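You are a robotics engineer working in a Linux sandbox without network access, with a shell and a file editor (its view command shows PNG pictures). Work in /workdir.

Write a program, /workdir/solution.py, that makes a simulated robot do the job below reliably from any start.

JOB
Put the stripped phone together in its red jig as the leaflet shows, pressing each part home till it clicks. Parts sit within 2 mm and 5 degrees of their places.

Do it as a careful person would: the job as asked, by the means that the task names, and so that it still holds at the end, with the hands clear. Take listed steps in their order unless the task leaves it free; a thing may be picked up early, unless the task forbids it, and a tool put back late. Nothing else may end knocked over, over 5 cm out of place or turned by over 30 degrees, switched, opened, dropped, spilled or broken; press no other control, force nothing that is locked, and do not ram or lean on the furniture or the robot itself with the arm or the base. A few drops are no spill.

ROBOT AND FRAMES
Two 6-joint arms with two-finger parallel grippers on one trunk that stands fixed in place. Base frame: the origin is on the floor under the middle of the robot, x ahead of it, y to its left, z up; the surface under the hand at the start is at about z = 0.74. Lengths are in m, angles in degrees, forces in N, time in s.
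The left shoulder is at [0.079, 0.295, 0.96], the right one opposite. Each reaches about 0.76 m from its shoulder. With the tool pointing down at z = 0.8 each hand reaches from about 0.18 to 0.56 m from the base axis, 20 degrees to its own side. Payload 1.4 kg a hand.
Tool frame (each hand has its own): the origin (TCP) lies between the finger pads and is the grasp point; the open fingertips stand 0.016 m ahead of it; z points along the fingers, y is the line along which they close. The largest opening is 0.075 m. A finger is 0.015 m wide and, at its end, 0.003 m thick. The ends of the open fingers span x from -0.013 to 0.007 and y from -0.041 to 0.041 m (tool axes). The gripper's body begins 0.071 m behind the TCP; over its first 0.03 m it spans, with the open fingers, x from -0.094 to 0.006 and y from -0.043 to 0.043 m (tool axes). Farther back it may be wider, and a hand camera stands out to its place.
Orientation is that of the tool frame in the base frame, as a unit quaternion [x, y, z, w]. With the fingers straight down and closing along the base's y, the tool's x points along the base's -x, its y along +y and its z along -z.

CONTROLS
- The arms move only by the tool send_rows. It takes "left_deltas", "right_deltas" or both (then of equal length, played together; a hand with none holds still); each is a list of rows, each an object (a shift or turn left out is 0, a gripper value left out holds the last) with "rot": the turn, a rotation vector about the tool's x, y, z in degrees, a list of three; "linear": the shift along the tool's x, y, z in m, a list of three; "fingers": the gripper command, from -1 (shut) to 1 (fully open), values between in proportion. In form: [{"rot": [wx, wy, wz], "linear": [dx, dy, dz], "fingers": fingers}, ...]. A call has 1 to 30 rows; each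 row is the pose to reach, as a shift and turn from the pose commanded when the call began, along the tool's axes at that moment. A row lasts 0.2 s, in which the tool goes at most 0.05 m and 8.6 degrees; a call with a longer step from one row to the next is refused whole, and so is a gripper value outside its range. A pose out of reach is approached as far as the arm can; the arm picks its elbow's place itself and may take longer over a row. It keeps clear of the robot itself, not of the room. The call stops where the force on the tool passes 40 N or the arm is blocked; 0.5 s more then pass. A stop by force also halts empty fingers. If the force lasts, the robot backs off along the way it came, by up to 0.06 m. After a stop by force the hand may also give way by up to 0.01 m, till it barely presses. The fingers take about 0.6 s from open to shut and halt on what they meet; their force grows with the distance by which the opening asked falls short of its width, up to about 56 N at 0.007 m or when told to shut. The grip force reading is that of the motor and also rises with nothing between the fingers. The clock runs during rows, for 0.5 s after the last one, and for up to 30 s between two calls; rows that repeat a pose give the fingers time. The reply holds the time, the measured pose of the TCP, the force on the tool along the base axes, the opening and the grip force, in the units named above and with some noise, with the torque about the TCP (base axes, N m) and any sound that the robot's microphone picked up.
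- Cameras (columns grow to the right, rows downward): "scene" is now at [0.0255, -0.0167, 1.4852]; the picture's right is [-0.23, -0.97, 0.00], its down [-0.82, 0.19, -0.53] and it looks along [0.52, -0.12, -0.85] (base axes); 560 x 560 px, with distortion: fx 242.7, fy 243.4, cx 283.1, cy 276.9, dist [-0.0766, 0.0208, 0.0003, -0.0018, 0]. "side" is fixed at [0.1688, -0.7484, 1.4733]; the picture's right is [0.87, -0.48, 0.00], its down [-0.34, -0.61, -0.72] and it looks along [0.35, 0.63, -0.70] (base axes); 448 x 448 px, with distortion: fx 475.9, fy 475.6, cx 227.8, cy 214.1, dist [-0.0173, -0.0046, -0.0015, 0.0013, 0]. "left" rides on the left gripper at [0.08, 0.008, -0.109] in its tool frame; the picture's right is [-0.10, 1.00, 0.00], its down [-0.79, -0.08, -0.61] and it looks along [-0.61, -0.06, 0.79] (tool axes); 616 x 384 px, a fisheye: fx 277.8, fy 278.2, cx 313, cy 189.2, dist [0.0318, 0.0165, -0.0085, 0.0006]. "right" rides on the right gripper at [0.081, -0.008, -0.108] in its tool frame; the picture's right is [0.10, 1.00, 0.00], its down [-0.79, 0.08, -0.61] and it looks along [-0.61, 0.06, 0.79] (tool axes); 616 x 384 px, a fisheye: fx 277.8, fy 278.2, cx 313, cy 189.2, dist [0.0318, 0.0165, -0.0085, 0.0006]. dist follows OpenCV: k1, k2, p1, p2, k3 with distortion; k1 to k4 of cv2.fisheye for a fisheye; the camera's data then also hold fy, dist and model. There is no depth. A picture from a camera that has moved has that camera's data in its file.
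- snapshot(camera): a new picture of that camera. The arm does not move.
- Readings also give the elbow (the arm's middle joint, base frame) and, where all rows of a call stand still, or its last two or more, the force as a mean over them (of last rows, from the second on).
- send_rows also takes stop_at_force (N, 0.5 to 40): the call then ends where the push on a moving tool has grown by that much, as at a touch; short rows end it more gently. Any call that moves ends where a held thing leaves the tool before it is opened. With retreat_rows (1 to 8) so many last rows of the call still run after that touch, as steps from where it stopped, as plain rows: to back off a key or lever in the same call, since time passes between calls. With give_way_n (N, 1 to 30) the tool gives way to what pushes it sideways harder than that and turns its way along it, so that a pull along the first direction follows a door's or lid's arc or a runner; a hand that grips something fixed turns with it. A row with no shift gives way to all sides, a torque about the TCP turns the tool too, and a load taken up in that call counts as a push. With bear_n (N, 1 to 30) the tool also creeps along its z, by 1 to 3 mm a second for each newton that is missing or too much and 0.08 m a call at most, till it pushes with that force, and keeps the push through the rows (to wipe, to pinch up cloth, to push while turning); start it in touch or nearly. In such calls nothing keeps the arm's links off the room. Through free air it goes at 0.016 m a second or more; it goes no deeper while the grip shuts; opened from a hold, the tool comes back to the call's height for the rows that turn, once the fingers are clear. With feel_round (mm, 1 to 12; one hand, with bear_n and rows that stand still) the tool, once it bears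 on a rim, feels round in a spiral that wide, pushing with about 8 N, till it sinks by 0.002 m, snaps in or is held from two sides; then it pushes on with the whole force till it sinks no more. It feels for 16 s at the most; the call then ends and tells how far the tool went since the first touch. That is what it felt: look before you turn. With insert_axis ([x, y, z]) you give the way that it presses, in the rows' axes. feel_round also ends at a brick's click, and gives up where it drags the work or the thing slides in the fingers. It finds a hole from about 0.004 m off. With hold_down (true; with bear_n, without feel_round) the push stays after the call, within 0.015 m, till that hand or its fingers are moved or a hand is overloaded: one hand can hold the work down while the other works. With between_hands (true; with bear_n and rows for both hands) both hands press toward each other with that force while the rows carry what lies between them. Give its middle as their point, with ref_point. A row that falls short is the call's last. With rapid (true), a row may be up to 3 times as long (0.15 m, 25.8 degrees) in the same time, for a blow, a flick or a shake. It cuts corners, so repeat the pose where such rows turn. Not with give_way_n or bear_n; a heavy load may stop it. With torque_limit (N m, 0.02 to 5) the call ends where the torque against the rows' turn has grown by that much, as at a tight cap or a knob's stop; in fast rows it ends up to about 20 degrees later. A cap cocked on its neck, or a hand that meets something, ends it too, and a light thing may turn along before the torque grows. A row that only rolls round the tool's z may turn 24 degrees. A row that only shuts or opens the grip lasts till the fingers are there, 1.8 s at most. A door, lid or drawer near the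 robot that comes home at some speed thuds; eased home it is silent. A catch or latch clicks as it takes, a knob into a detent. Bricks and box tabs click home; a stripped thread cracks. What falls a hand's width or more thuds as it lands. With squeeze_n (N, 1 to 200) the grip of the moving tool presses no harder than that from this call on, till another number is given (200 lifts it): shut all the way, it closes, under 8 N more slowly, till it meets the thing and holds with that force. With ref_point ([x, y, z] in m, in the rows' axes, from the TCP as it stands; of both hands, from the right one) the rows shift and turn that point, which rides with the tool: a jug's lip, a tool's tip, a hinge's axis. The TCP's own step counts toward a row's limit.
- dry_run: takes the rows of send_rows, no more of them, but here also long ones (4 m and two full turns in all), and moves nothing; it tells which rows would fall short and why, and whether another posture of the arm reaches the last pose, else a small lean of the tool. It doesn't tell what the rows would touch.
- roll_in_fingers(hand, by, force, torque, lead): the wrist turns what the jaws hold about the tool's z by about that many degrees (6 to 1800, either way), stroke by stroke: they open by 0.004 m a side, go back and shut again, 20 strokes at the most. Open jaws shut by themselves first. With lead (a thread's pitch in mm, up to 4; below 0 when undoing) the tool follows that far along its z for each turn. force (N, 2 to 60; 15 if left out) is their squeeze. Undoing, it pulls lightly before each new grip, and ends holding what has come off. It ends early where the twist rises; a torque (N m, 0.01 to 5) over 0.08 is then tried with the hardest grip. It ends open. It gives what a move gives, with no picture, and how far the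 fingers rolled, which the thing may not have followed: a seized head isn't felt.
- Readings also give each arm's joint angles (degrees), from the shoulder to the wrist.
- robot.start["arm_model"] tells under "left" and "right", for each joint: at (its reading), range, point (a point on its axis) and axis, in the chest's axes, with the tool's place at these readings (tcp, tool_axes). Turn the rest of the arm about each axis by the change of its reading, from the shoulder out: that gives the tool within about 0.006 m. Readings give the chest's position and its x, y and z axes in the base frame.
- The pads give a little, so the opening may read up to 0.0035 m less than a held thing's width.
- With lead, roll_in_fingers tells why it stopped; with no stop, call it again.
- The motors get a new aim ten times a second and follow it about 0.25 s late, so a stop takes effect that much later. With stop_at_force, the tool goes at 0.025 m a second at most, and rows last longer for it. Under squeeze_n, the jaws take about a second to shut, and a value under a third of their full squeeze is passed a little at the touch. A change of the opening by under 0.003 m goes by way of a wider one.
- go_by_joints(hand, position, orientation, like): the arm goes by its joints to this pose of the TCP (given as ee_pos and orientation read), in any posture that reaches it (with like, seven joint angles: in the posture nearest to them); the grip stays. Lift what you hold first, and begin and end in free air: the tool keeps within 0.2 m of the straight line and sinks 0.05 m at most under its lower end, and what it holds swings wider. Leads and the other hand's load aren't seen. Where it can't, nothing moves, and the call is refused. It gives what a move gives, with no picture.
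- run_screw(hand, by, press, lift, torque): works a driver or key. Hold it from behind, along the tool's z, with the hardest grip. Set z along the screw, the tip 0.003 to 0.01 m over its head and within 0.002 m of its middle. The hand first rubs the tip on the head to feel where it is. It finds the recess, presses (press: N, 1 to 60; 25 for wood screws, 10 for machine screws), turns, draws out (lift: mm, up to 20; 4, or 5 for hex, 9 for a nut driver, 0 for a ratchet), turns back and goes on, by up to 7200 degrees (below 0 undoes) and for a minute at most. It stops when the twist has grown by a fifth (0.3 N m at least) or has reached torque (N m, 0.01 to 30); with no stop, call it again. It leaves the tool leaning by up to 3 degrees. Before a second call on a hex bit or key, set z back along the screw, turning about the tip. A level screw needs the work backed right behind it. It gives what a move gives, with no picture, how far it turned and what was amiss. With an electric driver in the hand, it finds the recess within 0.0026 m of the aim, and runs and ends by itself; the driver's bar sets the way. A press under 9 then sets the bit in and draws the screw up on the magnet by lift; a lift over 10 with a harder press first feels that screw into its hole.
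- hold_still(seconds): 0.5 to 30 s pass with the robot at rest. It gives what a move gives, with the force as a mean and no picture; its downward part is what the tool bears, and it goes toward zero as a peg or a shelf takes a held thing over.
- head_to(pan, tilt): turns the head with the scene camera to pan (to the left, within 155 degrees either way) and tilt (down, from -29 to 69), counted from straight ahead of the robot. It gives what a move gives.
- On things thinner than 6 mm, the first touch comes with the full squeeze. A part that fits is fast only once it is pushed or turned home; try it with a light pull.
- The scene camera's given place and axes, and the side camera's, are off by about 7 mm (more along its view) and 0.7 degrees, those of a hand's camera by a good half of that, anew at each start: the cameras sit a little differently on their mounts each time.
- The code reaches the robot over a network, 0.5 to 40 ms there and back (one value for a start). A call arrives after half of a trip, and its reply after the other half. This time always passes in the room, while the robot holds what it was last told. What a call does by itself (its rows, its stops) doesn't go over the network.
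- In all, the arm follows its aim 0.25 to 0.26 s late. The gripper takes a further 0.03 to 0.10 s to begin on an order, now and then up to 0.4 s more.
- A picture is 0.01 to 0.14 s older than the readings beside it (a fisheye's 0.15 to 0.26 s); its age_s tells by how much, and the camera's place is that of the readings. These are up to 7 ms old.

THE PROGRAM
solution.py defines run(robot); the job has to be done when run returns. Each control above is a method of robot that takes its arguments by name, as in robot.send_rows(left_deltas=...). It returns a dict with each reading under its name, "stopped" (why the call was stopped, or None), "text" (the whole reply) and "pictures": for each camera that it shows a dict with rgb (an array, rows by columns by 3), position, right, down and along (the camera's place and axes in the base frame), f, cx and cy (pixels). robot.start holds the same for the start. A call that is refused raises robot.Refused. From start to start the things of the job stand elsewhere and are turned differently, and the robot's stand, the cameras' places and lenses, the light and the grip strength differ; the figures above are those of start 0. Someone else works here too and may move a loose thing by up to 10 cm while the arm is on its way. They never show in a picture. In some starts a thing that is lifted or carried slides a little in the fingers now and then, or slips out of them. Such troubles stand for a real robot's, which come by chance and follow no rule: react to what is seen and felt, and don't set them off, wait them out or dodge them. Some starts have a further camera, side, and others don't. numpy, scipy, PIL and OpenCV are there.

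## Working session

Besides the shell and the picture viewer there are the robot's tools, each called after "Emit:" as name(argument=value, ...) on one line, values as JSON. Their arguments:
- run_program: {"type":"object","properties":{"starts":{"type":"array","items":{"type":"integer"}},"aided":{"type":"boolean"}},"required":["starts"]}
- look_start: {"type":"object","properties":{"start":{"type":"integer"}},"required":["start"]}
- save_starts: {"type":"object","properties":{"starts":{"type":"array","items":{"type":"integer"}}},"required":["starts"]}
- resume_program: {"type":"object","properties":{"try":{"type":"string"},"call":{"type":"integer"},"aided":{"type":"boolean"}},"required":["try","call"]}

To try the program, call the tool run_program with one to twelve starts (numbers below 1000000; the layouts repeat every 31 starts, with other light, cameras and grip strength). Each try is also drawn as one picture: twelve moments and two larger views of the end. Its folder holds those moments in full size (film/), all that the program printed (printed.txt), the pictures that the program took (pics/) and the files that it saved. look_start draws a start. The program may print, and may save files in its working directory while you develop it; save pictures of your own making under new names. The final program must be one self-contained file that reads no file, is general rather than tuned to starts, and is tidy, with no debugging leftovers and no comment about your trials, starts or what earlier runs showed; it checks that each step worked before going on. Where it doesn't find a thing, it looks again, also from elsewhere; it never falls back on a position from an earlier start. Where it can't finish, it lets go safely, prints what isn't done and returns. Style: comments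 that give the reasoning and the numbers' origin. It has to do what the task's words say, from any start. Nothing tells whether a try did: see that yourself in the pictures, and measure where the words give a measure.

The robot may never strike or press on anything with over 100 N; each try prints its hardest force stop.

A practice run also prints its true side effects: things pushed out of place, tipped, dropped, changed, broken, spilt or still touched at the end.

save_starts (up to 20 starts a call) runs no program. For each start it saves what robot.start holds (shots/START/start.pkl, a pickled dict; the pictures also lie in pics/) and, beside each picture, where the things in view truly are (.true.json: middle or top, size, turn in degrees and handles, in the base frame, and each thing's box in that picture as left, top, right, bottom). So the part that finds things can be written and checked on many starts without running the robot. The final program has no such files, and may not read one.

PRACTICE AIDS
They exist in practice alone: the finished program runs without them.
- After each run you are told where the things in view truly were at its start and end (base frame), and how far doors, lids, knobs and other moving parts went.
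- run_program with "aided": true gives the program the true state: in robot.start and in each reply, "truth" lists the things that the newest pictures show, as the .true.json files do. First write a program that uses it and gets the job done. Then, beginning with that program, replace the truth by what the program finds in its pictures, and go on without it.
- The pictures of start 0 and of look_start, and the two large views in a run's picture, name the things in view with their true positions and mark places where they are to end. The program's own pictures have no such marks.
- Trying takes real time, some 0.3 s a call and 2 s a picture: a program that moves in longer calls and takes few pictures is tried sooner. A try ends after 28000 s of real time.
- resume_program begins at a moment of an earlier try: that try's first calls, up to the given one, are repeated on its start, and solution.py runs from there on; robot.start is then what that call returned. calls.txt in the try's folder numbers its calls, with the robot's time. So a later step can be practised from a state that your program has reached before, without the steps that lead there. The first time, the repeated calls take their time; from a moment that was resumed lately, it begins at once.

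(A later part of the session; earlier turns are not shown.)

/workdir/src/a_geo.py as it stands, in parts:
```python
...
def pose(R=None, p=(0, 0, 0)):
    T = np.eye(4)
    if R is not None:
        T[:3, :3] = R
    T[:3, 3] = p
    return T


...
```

Emit:
run_program(starts=[17,25,14,5,2,20,1,3,4,6], aided=true)

```text
start 17: the program ran to its end; ended at 1137 s after 452 calls; force stops 0; side effects: none; picture: runs/022_start17/film.png
truly, at the start (base frame, m): main camera middle [0.459, 0.048, 0.755], turned -69.0 degrees; green main board middle [0.488, 0.125, 0.755], turned -69.0 degrees; copper shield middle [0.591, 0.032, 0.754], turned -69.0 degrees; blue charging board middle [0.532, 0.009, 0.754], turned -69.0 degrees; black loudspeaker middle [0.547, 0.148, 0.755], turned -69.0 degrees; white phone battery middle [0.492, -0.294, 0.755], turned -112.0 degrees; orange flex strip middle [0.452, -0.392, 0.754], turned -112.0 degrees; black board cover middle [0.568, 0.089, 0.756], turned -69.0 degrees; silver inner frame middle [0.554, -0.375, 0.756], turned -112.0 degrees; grey back panel middle [0.642, -0.412, 0.754], turned -112.0 degrees; twin lens bezel middle [0.51, 0.067, 0.754], turned -69.0 degrees; small parts rest middle [0.517, 0.07, 0.746], turned -69.0 degrees; bare chassis middle [0.578, -0.14, 0.75], turned -90.0 degrees
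truly, at the end (base frame, m): main camera middle [0.56, -0.084, 0.753], turned -90.0 degrees; green main board middle [0.586, -0.095, 0.752], turned -90.0 degrees; copper shield middle [0.59, -0.089, 0.754], turned -91.0 degrees; blue charging board middle [0.574, -0.194, 0.752], turned -89.0 degrees; black loudspeaker middle [0.595, -0.194, 0.753], turned -90.0 degrees; white phone battery middle [0.578, -0.149, 0.753], turned -90.0 degrees; orange flex strip middle [0.575, -0.149, 0.754], turned -89.0 degrees; black board cover middle [0.578, -0.095, 0.754], turned -90.0 degrees; silver inner frame middle [0.577, -0.14, 0.754], turned -91.0 degrees; grey back panel middle [0.577, -0.14, 0.759], turned -90.0 degrees; twin lens bezel middle [0.559, -0.093, 0.76], turned -90.0 degrees; large parts rest middle [0.545, -0.379, 0.746], turned -115.0 degrees; orange plug middle [0.479, 0.523, 0.745], turned -90.0 degrees; bare chassis middle [0.578, -0.14, 0.75], turned -90.0 degrees; small parts rest middle [0.517, 0.069, 0.746], turned -69.0 degrees
Setback: the right arm stopped: stopped in row 6 (right hand): the held thing left the tool; the commanded pose is now the measured one.
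All parts have clicked home.

start 25: the program ran to its end; ended at 940 s after 360 calls; force stops 0; side effects: none; picture: runs/022_start25/film.png
truly, at the start (base frame, m): main camera middle [0.465, 0.055, 0.755], turned -60.0 degrees; green main board middle [0.481, 0.136, 0.755], turned -60.0 degrees; copper shield middle [0.598, 0.06, 0.754], turned -60.0 degrees; blue charging board middle [0.543, 0.028, 0.754], turned -60.0 degrees; black loudspeaker middle [0.536, 0.168, 0.755], turned -60.0 degrees; white phone battery middle [0.582, -0.336, 0.755], turned -99.0 degrees; orange flex strip middle [0.566, -0.441, 0.754], turned -99.0 degrees; black board cover middle [0.565, 0.113, 0.756], turned -60.0 degrees; silver inner frame middle [0.661, -0.401, 0.756], turned -99.0 degrees; grey back panel middle [0.756, -0.415, 0.754], turned -99.0 degrees; twin lens bezel middle [0.512, 0.082, 0.754], turned -60.0 degrees; small parts rest middle [0.519, 0.086, 0.746], turned -60.0 degrees; large parts rest middle [0.665, -0.401, 0.746], turned -99.0 degrees
truly, at the end (base frame, m): main camera middle [0.56, -0.084, 0.753], turned -90.0 degrees; green main board middle [0.586, -0.095, 0.752], turned -90.0 degrees; copper shield middle [0.59, -0.089, 0.754], turned -91.0 degrees; blue charging board middle [0.574, -0.194, 0.752], turned -90.0 degrees; black loudspeaker middle [0.595, -0.194, 0.753], turned -90.0 degrees; white phone battery middle [0.578, -0.149, 0.753], turned -90.0 degrees; orange flex strip middle [0.364, -0.103, 0.744], turned -52.0 degrees; black board cover middle [0.565, 0.113, 0.756], turned -60.0 degrees; silver inner frame middle [0.661, -0.401, 0.756], turned -99.0 degrees; grey back panel middle [0.756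, -0.415, 0.754], turned -99.0 degrees; twin lens bezel middle [0.511, 0.082, 0.754], turned -60.0 degrees; orange plug middle [0.479, 0.523, 0.745], turned -90.0 degrees; small parts rest middle [0.518, 0.086, 0.746], turned -60.0 degrees; bare chassis middle [0.578, -0.14, 0.75], turned -90.0 degrees; large parts rest middle [0.665, -0.401, 0.746], turned -99.0 degrees
Setback: the fingers missed the flex strip.
Setback: the flex strip isn't there.
Setback: the fingers missed the flex strip.
Setback: the fingers missed the flex strip.
Setback: the fingers missed the flex strip.
Setback: the fingers missed the flex strip.
Not fitted: flex strip, board cover, inner frame, back panel, lens bezel

start 14: the program ran to its end; ended at 830 s after 307 calls; force stops 0; side effects: none; picture: runs/022_start14/film.png
truly, at the start (base frame, m): main camera middle [0.446, 0.053, 0.755], turned -74.0 degrees; green main board middle [0.481, 0.127, 0.755], turned -74.0 degrees; copper shield middle [0.576, 0.025, 0.754], turned -74.0 degrees; vibration motor middle [0.429, 0.113, 0.755], turned -74.0 degrees; blue charging board middle [0.514, 0.008, 0.754], turned -74.0 degrees; black loudspeaker middle [0.543, 0.144, 0.755], turned -74.0 degrees; white phone battery middle [0.519, -0.308, 0.755], turned -116.0 degrees; orange flex strip middle [0.471, -0.403, 0.754], turned -116.0 degrees; black board cover middle [0.557, 0.084, 0.756], turned -74.0 degrees; silver inner frame middle [0.574, -0.394, 0.756], turned -116.0 degrees; grey back panel middle [0.66, -0.437, 0.754], turned -116.0 degrees; twin lens bezel middle [0.498, 0.068, 0.754], turned -74.0 degrees; bare chassis middle [0.578, -0.14, 0.75], turned -90.0 degrees; small parts rest middle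 [0.505, 0.07, 0.746], turned -74.0 degrees; large parts rest middle [0.578, -0.396, 0.746], turned -116.0 degrees
truly, at the end (base frame, m): main camera middle [0.56, -0.084, 0.753], turned -91.0 degrees; macro camera middle [0.56, -0.1, 0.753], turned -91.0 degrees; green main board middle [0.586, -0.095, 0.752], turned -90.0 degrees; copper shield middle [0.375, -0.041, 0.744], turned -102.0 degrees; vibration motor middle [0.298, 0.122, 0.755], turned -91.0 degrees; blue charging board middle [0.346, -0.005, 0.754], turned -73.0 degrees; black loudspeaker middle [0.415, 0.119, 0.755], turned -91.0 degrees; white phone battery middle [0.519, -0.308, 0.755], turned -116.0 degrees; orange flex strip middle [0.471, -0.403, 0.754], turned -116.0 degrees; black board cover middle [0.412, 0.057, 0.756], turned -91.0 degrees; silver inner frame middle [0.574, -0.394, 0.756], turned -116.0 degrees; grey back panel middle [0.66, -0.437, 0.754], turned -116.0 degrees; twin lens bezel middle [0.35, 0.059, 0.754], turned -91.0 degrees; orange plug middle [0.479, 0.523, 0.745], turned -90.0 degrees; large parts rest middle [0.578, -0.396, 0.746], turned -116.0 degrees; small parts rest middle [0.358, 0.059, 0.746], turned -91.0 degrees
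Setback: the fingers missed the copper shield.
Setback: the fingers missed the copper shield.
Setback: the fingers missed the copper shield.
Setback: the fingers missed the copper shield.
Setback: the fingers missed the copper shield.
Setback: the fingers missed the copper shield.
Setback: the fingers missed the copper shield.
Setback: the fingers missed the copper shield.
Setback: the fingers missed the copper shield.
Setback: the fingers missed the copper shield.
Setback: the fingers missed the copper shield.
Setback: the fingers missed the copper shield.
Not fitted: copper shield, loudspeaker, charging board, vibration motor, battery, flex strip, board cover, inner frame, back panel, lens bezel

start 5: the program ran to its end; ended at 1024 s after 399 calls; force stops 0; side effects: none; picture: runs/022_start5/film.png
truly, at the start (base frame, m): main camera middle [0.481, 0.222, 0.755], turned -126.0 degrees; macro camera middle [0.444, 0.172, 0.755], turned -126.0 degrees; green main board middle [0.561, 0.241, 0.755], turned -126.0 degrees; copper shield middle [0.54, 0.103, 0.754], turned -126.0 degrees; vibration motor middle [0.517, 0.273, 0.755], turned -126.0 degrees; blue charging board middle [0.488, 0.141, 0.754], turned -126.0 degrees; black loudspeaker middle [0.613, 0.203, 0.755], turned -126.0 degrees; white phone battery middle [0.372, -0.331, 0.755], turned -77.0 degrees; orange flex strip middle [0.395, -0.434, 0.754], turned -77.0 degrees; black board cover middle [0.575, 0.154, 0.756], turned -126.0 degrees; silver inner frame middle [0.47, -0.363, 0.756], turned -77.0 degrees; grey back panel middle [0.563, -0.342, 0.754], turned -77.0 degrees; twin lens bezel middle [0.524, 0.191, 0.754], turned -126.0 degrees; large parts rest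 middle [0.473, -0.362, 0.746], turned -77.0 degrees; small parts rest middle [0.531, 0.186, 0.746], turned -126.0 degrees; microscope head middle [0.56, -0.67, 0.818], turned -90.0 degrees
truly, at the end (base frame, m): main camera middle [0.51, -0.034, 0.753], turned -91.0 degrees; macro camera middle [0.51, -0.05, 0.753], turned -90.0 degrees; green main board middle [0.536, -0.045, 0.752], turned -90.0 degrees; copper shield middle [0.54, -0.039, 0.754], turned -90.0 degrees; vibration motor middle [0.508, -0.144, 0.752], turned -89.0 degrees; blue charging board middle [0.525, -0.144, 0.752], turned -90.0 degrees; black loudspeaker middle [0.545, -0.144, 0.753], turned -90.0 degrees; white phone battery middle [0.528, -0.099, 0.753], turned -90.0 degrees; orange flex strip middle [0.525, -0.099, 0.754], turned -90.0 degrees; black board cover middle [0.528, -0.045, 0.754], turned -91.0 degrees; silver inner frame middle [0.528, -0.09, 0.754], turned -90.0 degrees; grey back panel middle [0.528, -0.09, 0.758], turned -87.0 degrees; twin lens bezel middle [0.508, -0.043, 0.76], turned -90.0 degrees; large parts rest middle [0.473, -0.362, 0.746], turned -77.0 degrees; small parts rest middle [0.53, 0.186, 0.746], turned -126.0 degrees; orange plug middle [0.429, 0.573, 0.745], turned -90.0 degrees
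All parts have clicked home.

start 2: the program ran to its end; ended at 1038 s after 430 calls; force stops 0; side effects: none; picture: runs/022_start2/film.png
truly, at the start (base frame, m): main camera middle [0.49, 0.05, 0.755], turned -57.0 degrees; macro camera middle [0.524, -0.002, 0.755], turned -57.0 degrees; green main board middle [0.502, 0.132, 0.755], turned -57.0 degrees; copper shield middle [0.623, 0.061, 0.754], turned -57.0 degrees; vibration motor middle [0.457, 0.102, 0.755], turned -57.0 degrees; blue charging board middle [0.569, 0.027, 0.754], turned -57.0 degrees; black loudspeaker middle [0.556, 0.166, 0.755], turned -57.0 degrees; white phone battery middle [0.434, -0.4, 0.755], turned -111.0 degrees; orange flex strip middle [0.395, -0.499, 0.754], turned -111.0 degrees; black board cover middle [0.588, 0.113, 0.756], turned -57.0 degrees; silver inner frame middle [0.497, -0.481, 0.756], turned -111.0 degrees; grey back panel middle [0.586, -0.515, 0.754], turned -111.0 degrees; twin lens bezel middle [0.536, 0.079, 0.754], turned -57.0 degrees; small parts rest middle [0.543, 0.084, 0.746], turned -57.0 degrees; large parts rest middle [0.501, -0.482, 0.746], turned -111.0 degrees; orange plug middle [0.429, 0.473, 0.745], turned -90.0 degrees
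truly, at the end (base frame, m): main camera middle [0.51, -0.134, 0.753], turned -89.0 degrees; macro camera middle [0.51, -0.15, 0.753], turned -90.0 degrees; green main board middle [0.536, -0.145, 0.752], turned -90.0 degrees; copper shield middle [0.54, -0.139, 0.754], turned -91.0 degrees; blue charging board middle [0.524, -0.244, 0.752], turned -90.0 degrees; black loudspeaker middle [0.545, -0.244, 0.753], turned -90.0 degrees; white phone battery middle [0.528, -0.199, 0.753], turned -90.0 degrees; orange flex strip middle [0.525, -0.199, 0.754], turned -90.0 degrees; black board cover middle [0.528, -0.145, 0.754], turned -91.0 degrees; silver inner frame middle [0.528, -0.19, 0.754], turned -90.0 degrees; grey back panel middle [0.528, -0.19, 0.758], turned -90.0 degrees; twin lens bezel middle [0.51, -0.142, 0.76], turned -90.0 degrees; large parts rest middle [0.492, -0.476, 0.746], turned -110.0 degrees; bare chassis middle [0.528, -0.19, 0.75], turned -90.0 degrees; small parts rest middle [0.542, 0.084, 0.746], turned -58.0 degrees
All parts have clicked home.

start 20: the program ran to its end; ended at 928 s after 370 calls; force stops 0; side effects: none; picture: runs/022_start20/film.png
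truly, at the start (base frame, m): main camera middle [0.439, 0.156, 0.755], turned -112.0 degrees; macro camera middle [0.415, 0.099, 0.755], turned -112.0 degrees; green main board middle [0.512, 0.193, 0.755], turned -112.0 degrees; copper shield middle [0.524, 0.054, 0.754], turned -112.0 degrees; vibration motor middle [0.462, 0.214, 0.755], turned -112.0 degrees; blue charging board middle [0.465, 0.078, 0.754], turned -112.0 degrees; black loudspeaker middle [0.571, 0.169, 0.755], turned -112.0 degrees; white phone battery middle [0.512, -0.301, 0.755], turned -88.0 degrees; orange flex strip middle [0.515, -0.407, 0.754], turned -88.0 degrees; black board cover middle [0.546, 0.112, 0.756], turned -112.0 degrees; silver inner frame middle [0.601, -0.351, 0.756], turned -88.0 degrees; grey back panel middle [0.697, -0.348, 0.754], turned -88.0 degrees; twin lens bezel middle [0.489, 0.136, 0.754], turned -112.0 degrees; bare chassis middle [0.528, -0.14, 0.75], turned -90.0 degrees; small parts rest middle [0.496, 0.133, 0.746], turned -112.0 degrees; large parts rest middle [0.605, -0.35, 0.746], turned -88.0 degrees
truly, at the end (base frame, m): main camera middle [0.51, -0.084, 0.754], turned -91.0 degrees; macro camera middle [0.51, -0.1, 0.754], turned -90.0 degrees; green main board middle [0.536, -0.095, 0.753], turned -90.0 degrees; copper shield middle [0.54, -0.089, 0.755], turned -89.0 degrees; vibration motor middle [0.507, -0.194, 0.755], turned -92.0 degrees; blue charging board middle [0.524, -0.194, 0.749], turned -90.0 degrees; black loudspeaker middle [0.545, -0.194, 0.755], turned -90.0 degrees; white phone battery middle [0.528, -0.149, 0.756], turned -90.0 degrees; orange flex strip middle [0.523, -0.152, 0.752], turned -92.0 degrees; black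 board cover middle [0.546, 0.112, 0.756], turned -112.0 degrees; silver inner frame middle [0.601, -0.351, 0.756], turned -88.0 degrees; grey back panel middle [0.697, -0.348, 0.754], turned -88.0 degrees; twin lens bezel middle [0.489, 0.136, 0.754], turned -112.0 degrees; orange plug middle [0.429, 0.523, 0.745], turned -90.0 degrees; small parts rest middle [0.496, 0.133, 0.746], turned -112.0 degrees; bare chassis middle [0.528, -0.14, 0.752], turned -90.0 degrees
Setback: the right arm stopped: stopped in row 3 (right hand): the held thing left the tool; the commanded pose is now the measured one.
Setback: the flex strip isn't there.
Setback: the fingers missed the flex strip.
Setback: the fingers missed the flex strip.
Setback: the fingers missed the flex strip.
Setback: the fingers missed the flex strip.
Setback: the fingers missed the flex strip.
Not fitted: flex strip, board cover, inner frame, back panel, lens bezel

start 1: the program ran to its end; ended at 1390 s after 601 calls; force stops 0; side effects: none; picture: runs/022_start1/film.png
truly, at the start (base frame, m): main camera middle [0.372, 0.195, 0.755], turned -111.0 degrees; macro camera middle [0.35, 0.137, 0.755], turned -111.0 degrees; green main board middle [0.445, 0.233, 0.755], turned -111.0 degrees; copper shield middle [0.46, 0.094, 0.754], turned -111.0 degrees; vibration motor middle [0.395, 0.253, 0.755], turned -111.0 degrees; blue charging board middle [0.4, 0.117, 0.754], turned -111.0 degrees; black loudspeaker middle [0.505, 0.21, 0.755], turned -111.0 degrees; white phone battery middle [0.393, -0.245, 0.755], turned -102.0 degrees; orange flex strip middle [0.371, -0.349, 0.754], turned -102.0 degrees; black board cover middle [0.48, 0.153, 0.756], turned -111.0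 degrees; silver inner frame middle [0.468, -0.314, 0.756], turned -102.0 degrees; grey back panel middle [0.562, -0.333, 0.754], turned -102.0 degrees; twin lens bezel middle [0.423, 0.175, 0.754], turned -111.0 degrees; small parts rest middle [0.43, 0.172, 0.746], turned -111.0 degrees; bare chassis middle [0.478, -0.09, 0.75], turned -90.0 degrees; orange plug middle [0.379, 0.573, 0.745], turned -90.0 degrees
truly, at the end (base frame, m): green main board middle [0.486, -0.045, 0.752], turned -91.0 degrees; copper shield middle [0.49, -0.039, 0.754], turned -91.0 degrees; blue charging board middle [0.474, -0.144, 0.752], turned -90.0 degrees; black loudspeaker middle [0.495, -0.144, 0.753], turned -90.0 degrees; white phone battery middle [0.478, -0.099, 0.753], turned -90.0 degrees; orange flex strip middle [0.475, -0.099, 0.754], turned -90.0 degrees; black board cover middle [0.478, -0.045, 0.754], turned -94.0 degrees; silver inner frame middle [0.478, -0.09, 0.754], turned -90.0 degrees; grey back panel middle [0.478, -0.09, 0.758], turned -90.0 degrees; twin lens bezel middle [0.459, -0.042, 0.76], turned -90.0 degrees; large parts rest middle [0.472, -0.315, 0.746], turned -102.0 degrees; small parts rest middle [0.43, 0.173, 0.746], turned -111.0 degrees; orange plug middle [0.379, 0.573, 0.745], turned -90.0 degrees; bare chassis middle [0.478, -0.09, 0.75], turned -90.0 degrees; microscope head middle [0.51, -0.67, 0.818], turned -90.0 degrees
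Setback: the lens bezel isn't there.
All parts have clicked home.

start 3: the program ran to its end; ended at 1801 s after 681 calls; force stops 0; side effects: none; picture: runs/022_start3/film.png
truly, at the start (base frame, m): main camera middle [0.463, 0.225, 0.755], turned -120.0 degrees; green main board middle [0.541, 0.252, 0.755], turned -120.0 degrees; copper shield middle [0.535, 0.113, 0.754], turned -120.0 degrees; blue charging board middle [0.479, 0.144, 0.754], turned -120.0 degrees; black loudspeaker middle [0.596, 0.22, 0.755], turned -120.0 degrees; white phone battery middle [0.435, -0.279, 0.755], turned -100.0 degrees; orange flex strip middle [0.417, -0.383, 0.754], turned -100.0 degrees; black board cover middle [0.564, 0.167, 0.756], turned -120.0 degrees; silver inner frame middle [0.513, -0.345, 0.756], turned -100.0 degrees; grey back panel middle [0.607, -0.361, 0.754], turned -100.0 degrees; twin lens bezel middle [0.51, 0.198, 0.754], turned -120.0 degrees; bare chassis middle [0.478, -0.09, 0.75], turned -90.0 degrees; small parts rest middle [0.517, 0.194, 0.746], turned -120.0 degrees
truly, at the end (base frame, m): green main board middle [0.486, -0.045, 0.752], turned -90.0 degrees; copper shield middle [0.49, -0.039, 0.754], turned -90.0 degrees; blue charging board middle [0.475, -0.144, 0.752], turned -90.0 degrees; black loudspeaker middle [0.495, -0.144, 0.753], turned -90.0 degrees; white phone battery middle [0.478, -0.099, 0.753], turned -90.0 degrees; orange flex strip middle [0.475, -0.099, 0.754], turned -90.0 degrees; black board cover middle [0.478, -0.045, 0.754], turned -91.0 degrees; silver inner frame middle [0.478, -0.09, 0.754], turned -90.0 degrees; grey back panel middle [0.478, -0.09, 0.758], turned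 -90.0 degrees; twin lens bezel middle [0.508, 0.162, 0.752], turned -77.0 degrees; large parts rest middle [0.512, -0.338, 0.746], turned -98.0 degrees; small parts rest middle [0.517, 0.194, 0.746], turned -120.0 degrees; orange plug middle [0.379, 0.573, 0.745], turned -90.0 degrees; bare chassis middle [0.478, -0.09, 0.75], turned -90.0 degrees; microscope head middle [0.51, -0.67, 0.818], turned -90.0 degrees
Setback: the right arm stopped: stopped in row 12 (right hand): the held thing left the tool; the commanded pose is now the measured one.
Setback: the left arm stopped: stopped in row 12 (left hand): the held thing left the tool; the commanded pose is now the measured one.
Setback: the lens bezel isn't there.
Setback: the lens bezel isn't there.
Setback: the lens bezel isn't there.
Setback: the lens bezel isn't there.
Setback: the lens bezel isn't there.
Setback: the lens bezel isn't there.
Setback: the lens bezel isn't there.
Setback: the lens bezel isn't there.
Setback: the lens bezel isn't there.
Setback: the lens bezel isn't there.
Setback: the lens bezel isn't there.
Setback: the lens bezel isn't there.
Setback: the lens bezel isn't there.
Not fitted: lens bezel

start 4: the program ran to its end; ended at 1207 s after 517 calls; force stops 0; side effects: none; picture: runs/022_start4/film.png
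truly, at the start (base frame, m): main camera middle [0.406, 0.071, 0.755], turned -60.0 degrees; green main board middle [0.422, 0.152, 0.755], turned -60.0 degrees; copper shield middle [0.54, 0.077, 0.754], turned -60.0 degrees; vibration motor middle [0.375, 0.124, 0.755], turned -60.0 degrees; blue charging board middle [0.484, 0.045, 0.754], turned -60.0 degrees; black loudspeaker middle [0.477, 0.184, 0.755], turned -60.0 degrees; white phone battery middle [0.313, -0.355, 0.755], turned -81.0 degrees; orange flex strip middle [0.329, -0.46, 0.754], turned -81.0 degrees; black board cover middle [0.507, 0.129, 0.756], turned -60.0 degrees; silver inner frame middle [0.408, -0.393, 0.756], turned -81.0 degrees; grey back panel middle [0.503, -0.379, 0.754], turned -81.0 degrees; twin lens bezel middle [0.453, 0.098, 0.754], turned -60.0 degrees; bare chassis middle [0.478, -0.14, 0.75], turned -90.0 degrees; small parts rest middle [0.46, 0.102, 0.746], turned -60.0 degrees; large parts rest middle [0.412, -0.392, 0.746], turned -81.0 degrees; orange plug middle [0.379, 0.523, 0.745], turned -90.0 degrees
truly, at the end (base frame, m): main camera middle [0.46, -0.084, 0.753], turned -90.0 degrees; macro camera middle [0.46, -0.1, 0.753], turned -90.0 degrees; green main board middle [0.486, -0.095, 0.752], turned -91.0 degrees; copper shield middle [0.49, -0.089, 0.754], turned -90.0 degrees; blue charging board middle [0.474, -0.194, 0.752], turned -89.0 degrees; black loudspeaker middle [0.495, -0.194, 0.753], turned -89.0 degrees; white phone battery middle [0.478, -0.149, 0.753], turned -90.0 degrees; orange flex strip middle [0.475, -0.149, 0.754], turned -90.0 degrees; black board cover middle [0.478, -0.095, 0.754], turned -90.0 degrees; silver inner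 frame middle [0.478, -0.14, 0.754], turned -90.0 degrees; grey back panel middle [0.478, -0.14, 0.758], turned -90.0 degrees; twin lens bezel middle [0.46, -0.092, 0.76], turned -90.0 degrees; large parts rest middle [0.412, -0.392, 0.746], turned -81.0 degrees; orange plug middle [0.379, 0.523, 0.745], turned -90.0 degrees; bare chassis middle [0.478, -0.14, 0.75], turned -90.0 degrees; small parts rest middle [0.458, 0.104, 0.746], turned -60.0 degrees
Setback: the right arm stopped: stopped in row 9 (right hand): the held thing left the tool; the commanded pose is now the measured one.
Setback: the right arm stopped: stopped in row 4 (right hand): the held thing left the tool; the commanded pose is now the measured one.
Setback: the right arm stopped: stopped in row 10 (right hand): the held thing left the tool; the commanded pose is now the measured one.
Setback: the charging board isn't there.
Setback: the flex strip isn't there.
Setback: the right arm stopped: stopped in row 2 (right hand): the held thing left the tool; the commanded pose is now the measured one.
Setback: the lens bezel isn't there.
All parts have clicked home.

start 6: the program ran to its end; ended at 1696 s after 807 calls; force stops 0; side effects: none; picture: runs/022_start6/film.png
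truly, at the start (base frame, m): main camera middle [0.47, 0.137, 0.755], turned -77.0 degrees; green main board middle [0.508, 0.21, 0.755], turned -77.0 degrees; copper shield middle [0.599, 0.103, 0.754], turned -77.0 degrees; blue charging board middle [0.536, 0.089, 0.754], turned -77.0 degrees; black loudspeaker middle [0.571, 0.224, 0.755], turned -77.0 degrees; white phone battery middle [0.423, -0.271, 0.755], turned -98.0 degrees; orange flex strip middle [0.407, -0.376, 0.754], turned -98.0 degrees; black board cover middle [0.583, 0.163, 0.756], turned -77.0 degrees; silver inner frame middle [0.502, -0.336, 0.756], turned -98.0 degrees; grey back panel middle [0.597, -0.35, 0.754], turned -98.0 degrees; twin lens bezel middle [0.522, 0.149, 0.754], turned -77.0 degrees; bare chassis middle [0.478, -0.09, 0.75], turned -90.0 degrees; small parts rest middle [0.53, 0.151, 0.746], turned -77.0 degrees; large parts rest middle [0.506, -0.336, 0.746], turned -98.0 degrees
truly, at the end (base frame, m): main camera middle [0.46, -0.034, 0.753], turned -91.0 degrees; green main board middle [0.486, -0.045, 0.752], turned -91.0 degrees; copper shield middle [0.49, -0.039, 0.754], turned -90.0 degrees; blue charging board middle [0.474, -0.144, 0.752], turned -89.0 degrees; black loudspeaker middle [0.495, -0.144, 0.753], turned -83.0 degrees; white phone battery middle [0.478, -0.099, 0.753], turned -90.0 degrees; orange flex strip middle [0.475, -0.099, 0.754], turned -90.0 degrees; black board cover middle [0.478, -0.045, 0.754], turned -91.0 degrees; silver inner frame middle [0.478, -0.09, 0.754], turned -90.0 degrees; grey back panel middle [0.478, -0.09, 0.758], turned -90.0 degrees; twin lens bezel middle [0.46, -0.042, 0.76], turned -90.0 degrees; large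 parts rest middle [0.49, -0.334, 0.746], turned -105.0 degrees; orange plug middle [0.379, 0.573, 0.745], turned -90.0 degrees; small parts rest middle [0.528, 0.151, 0.746], turned -77.0 degrees; bare chassis middle [0.478, -0.09, 0.75], turned -90.0 degrees; microscope head middle [0.51, -0.67, 0.818], turned -90.0 degrees
Setback: the fingers missed the back panel.
Setback: the right arm stopped: stopped in row 1 (right hand): the held thing left the tool; the commanded pose is now the measured one.
All parts have clicked home.
```

```bash
cd /workdir; cat > dev/sec.sh <<'E'
# sec.sh run part [from] [to]
awk -v p="$2" '/=====/{on=index($0,p)} on' runs/$1/notes.txt | grep -v "held search" | sed -e 's/  */ /g' -e 's/\([0-9]\.[0-9][0-9]\)[0-9]*/\1/g' -e 's/the commanded pose.*//' | sed -n "${3:-1},${4:-50}p" | cut -c1-150
E
sh dev/sec.sh 022_start14 shield 1 40; grep -n "small parts\|small rest" runs/022_start14/notes.txt | head -3; sh dev/sec.sh 022_start6 loudsp 1 60 | grep -v "^ miss.*\] $"
```

```text
 ===== ['copper shield'] 107 299.7 3
 stage copper shield [587.24 10.29 753. ] -76.01 Grip(90, 36, 0)
 relay left Grip(90, 36, 0)
 look 112 left ['small rest', 'jig'] innov [-1.38 -2.77 -1.1 ]
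 locate copper shield 0.81 [-0. -2.5 -0. ]
 fit [-0.01 -1.9 0.22] 13.0 TRUTH abs [576. 25.] yaw -75.0 tilt 0 z [13. 15.]
 pick miss [-0.82 -0.46 -1.18 0.22 -0.17 0.02] [-1.7 -0.2 1.6]
 pick miss [ 1.02 1.78 0.87 -0.24 0.13 0.18] [ 0.2 -0.2 1.2]
 pick miss [ 3.92 1.99 3.02 -0.12 0.36 0.28] [ 1.5 -1. 0.3]
 pick miss [ 5.39 1.44 1.85 -0.63 0.41 0.54] [-2.2 -0.7 1.9]
 pick miss [ 2.77 2.41 1.92 -0.28 0.46 0.21] [-1.5 0.8 0.1]
 pick miss [ 0.44 -0.43 -0.75 -0.14 -0.08 0.01] [-3.1 2.7 0.9]
 closed 16.7 20.2 [-2.35 -4.4 -2.49 0.52 -0.61 -0.37]
 spot [370. -50.] -90.0 77.66 Grip(90, 28, 0)
 stage copper shield [372.14 -53.07 740. ] -90.19 Grip(90, 28, 0)
 look 126 right [] innov [0. 0. 0.]
 locate copper shield 0.63 [ 0. 15. -5.62]
 fit [ 0.05 16.56 -2.78] 0.0 TRUTH abs [369. -41.] yaw -88.0 tilt 23 z [0. 9.]
 stage copper shield [388.7 -53.18 740. ] -92.97 Grip(90, 28, 0)
 look 128 right [] innov [0. 0. 0.]
 locate copper shield 0.67 [ 0.5 -2. -5.62]
 fit [ 0.34 -3.61 -4.42] 0.0 TRUTH abs [369. -41.] yaw -88.0 tilt 23 z [0. 9.]
 pick miss [-4.26 1.36 -3.04 -0.18 -0.41 0.12] [-0.3 -0.9 8.4]
 pick miss [-3.91 1.84 -3.35 -0.02 -0.43 -0.16] [-0.2 0.1 6.5]
 pick miss [-3.83 1.72 -3.38 -0.1 -0.42 -0.02] [-0.4 -0.9 7.1]
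 pick miss [-4.15 1.45 -3.09 -0.23 -0.41 -0.1 ] [-1.1 -0.4 7.8]
 pick miss [-3.77 1.51 -3.42 -0.1 -0.42 -0.02] [-0.9 -0.1 7.4]
 pick miss [-3.24 1.76 -3.56 -0.34 -0.29 -0.08] [-1.6 -0.5 9.5]
 pick miss [-4.53 1.39 -2.92 -0.08 -0.53 0.1 ] [-1.6 -1.8 7.7]
 pick miss [-3.38 1.88 -3.63 -0.13 -0.42 -0.13] [-1. -0.7 7.6]
 pick miss [-3.42 1.49 -3.6 0.12 -0.33 -0.08] [-0.8 -1.5 6.8]
 pick miss [-3.73 1.83 -3.21 -0.1 -0.42 -0.02] [-0.1 -1.1 7.9]
 closed 10.6 1.1 [-4.87 3.34 -3.13 -0.27 -0.87 0.4 ]
 >> Setback: the fingers missed the copper shield.
 stage copper shield [385.08 -53.32 740. ] -97.40 Grip(90, 28, 0)
 look 143 right [] innov [0. 0. 0.]
 locate copper shield 0.63 [ 0. 2.5 -5.62]
 fit [-0.19 -0.24 -0.14] 0.0 TRUTH abs [370. -41.] yaw -94.0 tilt 23 z [0. 9.]
 pick miss [-2.99 1.83 -3.91 -0.29 -0.19 -0.23] [-1.4 -1.6 7.6]
 pick miss [-4.59 1.39 -2.99 -0.03 -0.43 -0.06] [-1.8 -2.4 7.6]
2:   overview small rest [516.47  70.68] -74.99999999999999 0.6961087180213033
4:   turns small rest [0.48 0.26 0.22 0.24] [-19.76 -16.47   4.  ]
5:   look 7 left ['small rest'] innov [-1.95  0.1   0.37]
 ===== ['loudspeaker'] 147 389.3 4
 stage loudspeaker [569.24 221.14 753. ] -77.29 None
 relay left Grip(90, 12, 0)
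 look 150 left ['small rest'] innov [ 0.73 -0.05 1.53]
 locate loudspeaker 0.75 [ 0. 0.5 -0. ]
 fit [ 0.1 0.38 -0.37] 13.0 TRUTH abs [571. 224.] yaw -77.0 tilt 0 z [13. 17.]
 pick miss [ 3.36 1.7 3.01 -0.2 0.72 -0.02] [-4.5 -0.6 1.7]
 pick miss [-1.4 0.25 -1.9 -0.01 -0.04 -0.16] [-0.9 0. 0.9]
 pick miss [ 1.43 0.48 2.1 -0.29 0.49 -0.02] [-3.1 0.2 0. ]
 pick miss [ 0.09 -0.2 -0.27 0.05 -0.27 0.17] [-2.1 -0.1 -0.2]
 closed 17.6 16.4 [ 1.41 -0.77 0.88 0.04 -0.16 0.18]
 spot [340. -75.] -90.0 80.92 Grip(90, 0, 0)
 stage loudspeaker [341.27 -77.22 740. ] -90.26 Grip(90, 0, 0)
 look 162 right ['jig'] innov [-0.4 -0.32 -0.23]
 locate loudspeaker 0.77 [-0.5 -1. 0. ]
 fit [-0.65 -0.8 0.13] 0.0 TRUTH abs [345. -76.] yaw -90.0 tilt 0 z [0. 4.]
 pick miss [ 0.52 -0.37 0.3 0.16 -0.1 -0.12] [0.8 0.4 5. ]
 closed 17.6 16.3 [-0.1 0.5 0.31 0.05 -0.21 -0.13]
 in hand [-0.02 -0.26 0.04 -0.14 -0.01 0.15] [0.04 0.1 0.15 0.19 0.15 0.31] 17.6
 look 166 right ['jig', 'large rest'] innov [0.96 2.25 0.59]
 miss [-1.97 1.75 9.27 0.39 0.27 -0.02] [ 0.7 0.5 -0.7] TRUTH [-1.3 1.4 1. ] tilt 1 z [20. 24.]
 miss [-0.41 -0.11 4.8 0.04 0.04 -0.02] [ 1. -0.2 0.9] TRUTH [ 0.7 -0.6 0. ] tilt 0 z [15. 20.]
 in hand [-0.02 -0.22 0.03 -0. -0.02 0.27] [0.04 0.09 0.15 0.19 0.15 0.28] 17.6
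 look 174 right ['jig'] innov [-0.3 1. -0.67]
 miss [ 0.03 -0.64 3.24 0.03 0.04 0.03] [2.4 0.8 0.3] TRUTH [ 0.7 -1.6 0. ] tilt 0 z [14. 18.]
 opened [ 0.23 -0.74 2.94 0.03 0.04 0.03]
 look 179 right ['jig', 'large rest'] innov [ 0.02 -0.23 0.58]
 locate loudspeaker 0.8 [-0. 0.5 6.5]
 fit [-0.04 0.63 8.6 ] 12.0 TRUTH [0.7 0.4 9. ] tilt 0 z [12. 16.]
 lies [0.26 0.22 8.7 ]
 touch [-0.26 0.77 -0.83] [-2.6 -1.5 2.6] lean 0
 press 4 [-0.37 0.67 -1.53] [-1.4 -0.5 5.1]
 [183 send_rows] ['heard: snap']
 press 6 [-0.17 0.95 -2.05] [2.7 1.2 8.4]
 [184 send_rows] ['heard: pop']
 look 186 right ['jig', 'large rest'] innov [-0.23 0.3 -0.08]
 locate loudspeaker 0.77 [-0. -0.5 0. ]
 fit [-0.23 -0.4 -0.01] 12.0 TRUTH [ 0.7 -0.6 9. ] tilt 0 z [12. 16.]
 lies [ 0.22 -0.11 8.71]
 touch [ 1.03 -1.09 -1. ] [0.9 0.4 4.4] lean 0
 press 4 [ 0.83 -1.28 -1.67] [-1.2 -0.4 5.6]
 [190 send_rows] ['heard: snap']
 press 6 [ 1.22 -1.1 -2.3 ] [3.9 1.5 8.5]
 [191 send_rows] ['heard: pop']
 HOME? ['snap', 'pop', 'snap', 'pop'] TRUTH [ 0.7 -0.6 9. ] tilt 0 z [12. 16.]
 mend macro camera
 look 193 right ['jig', 'small rest'] innov [ 0.25 -2.41 -0.99]
 locate macro camera 0.64 [-4.5 1. 13. ]
 fit [-4.29 -0.51 10.67] 12.0 TRUTH [-0.5 -0.3 0. ] tilt 0 z [10. 15.]
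 lies [ 0.11 -1.2 10.52]
 touch [-0.17 0.63 0.57] [-3.2 -2.9 4. ] lean 0
 press 4 [-0.26 0.82 0.07] [-2.2 -3.1 5.3]
 press 6 [-0.25 1.21 -0.03] [ 1. -0.3 6.8]
 mend copper shield
 look 200 right ['jig', 'small rest'] innov [ 0.36 -1.48 -0.52]
```

View /workdir/runs/022_start14/film.png

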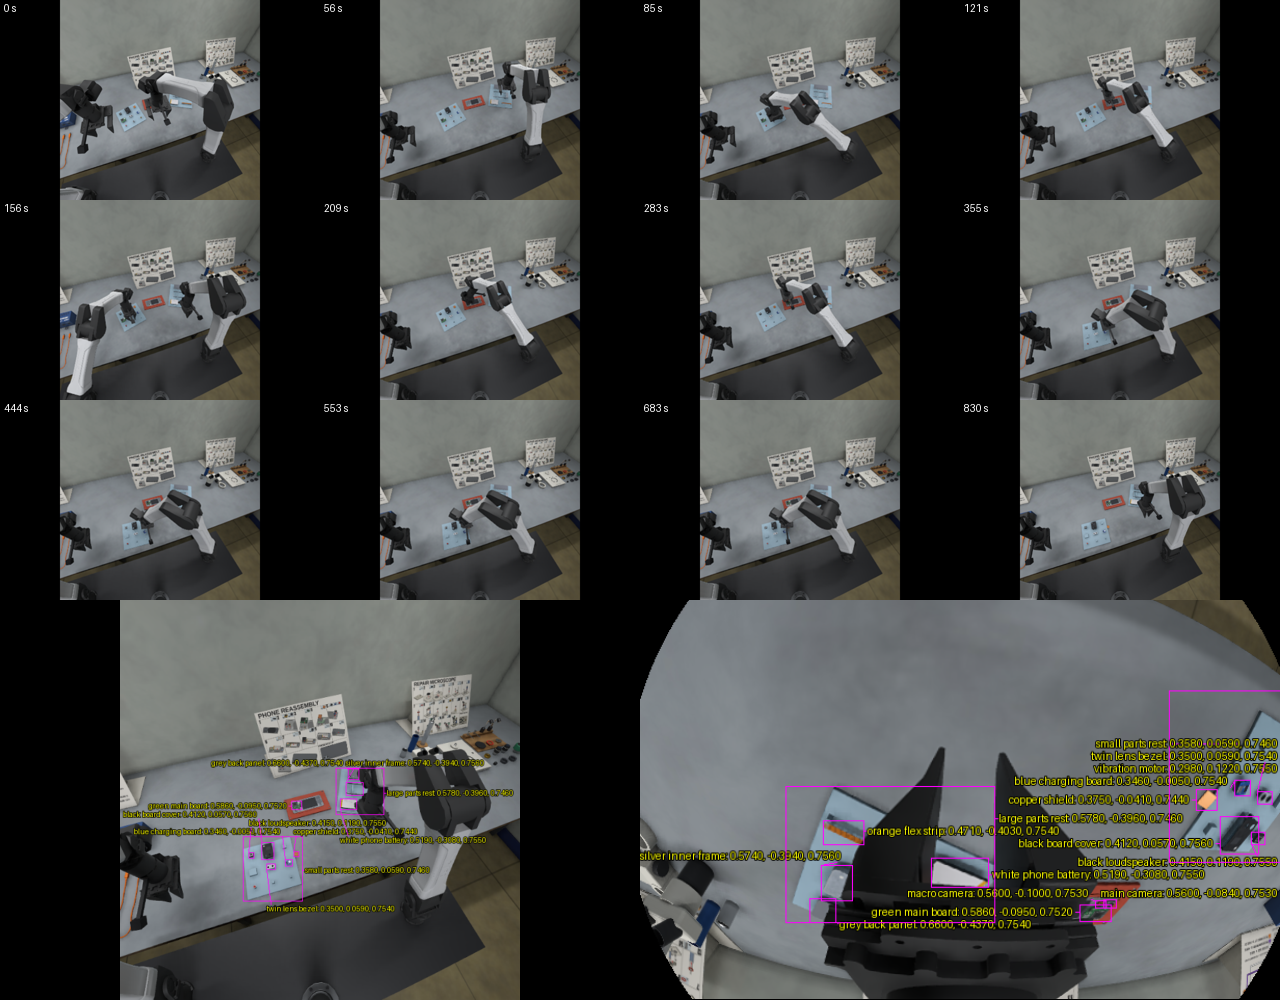

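```bash
cd /workdir; ls; ls dev src; wc -l src/*.py; ls runs | tail -15
```

```text
dev
ds
ds2
pics
runs
shots
solution.py
src
start0
tr.py
dev:
D.py
L.py
b1.py
b2.py
base0.py
base1.py
crop.py
ds.py
e1.py
e2.py
e3.py
e4.py
e5.py
e6.py
e7.py
e8.py
ed.py
f1.py
f2.py
g1.py
g2.py
h1.py
j1.py
j2.py
k2.py
kin.py
kinfit.py
lay.py
mk.sh
mont.py
o1.py
p1.py
p2.py
p3.py
p4.py
p5.py
p6.py
p7.py
p8.py
p9.py
plan.py
r1.py
reach.py
rp.py
s1.py
sec.sh
show.py
t1.py
t2.py
t3.py
v1.py
v2.py
v3.py
v4.py
vis.py
wrap.py

src:
a_geo.py
b_view.py
c_fingers.py
d_things.py
e_plate.py
f_arm.py
g_hand.py
h_job.py
   86 src/a_geo.py
  239 src/b_view.py
   52 src/c_fingers.py
  101 src/d_things.py
   79 src/e_plate.py
  152 src/f_arm.py
  225 src/g_hand.py
  564 src/h_job.py
 1498 total
021_start2
021_start20
021_start25
021_start5
021_start9
022_start1
022_start14
022_start17
022_start2
022_start20
022_start25
022_start3
022_start4
022_start5
022_start6
```

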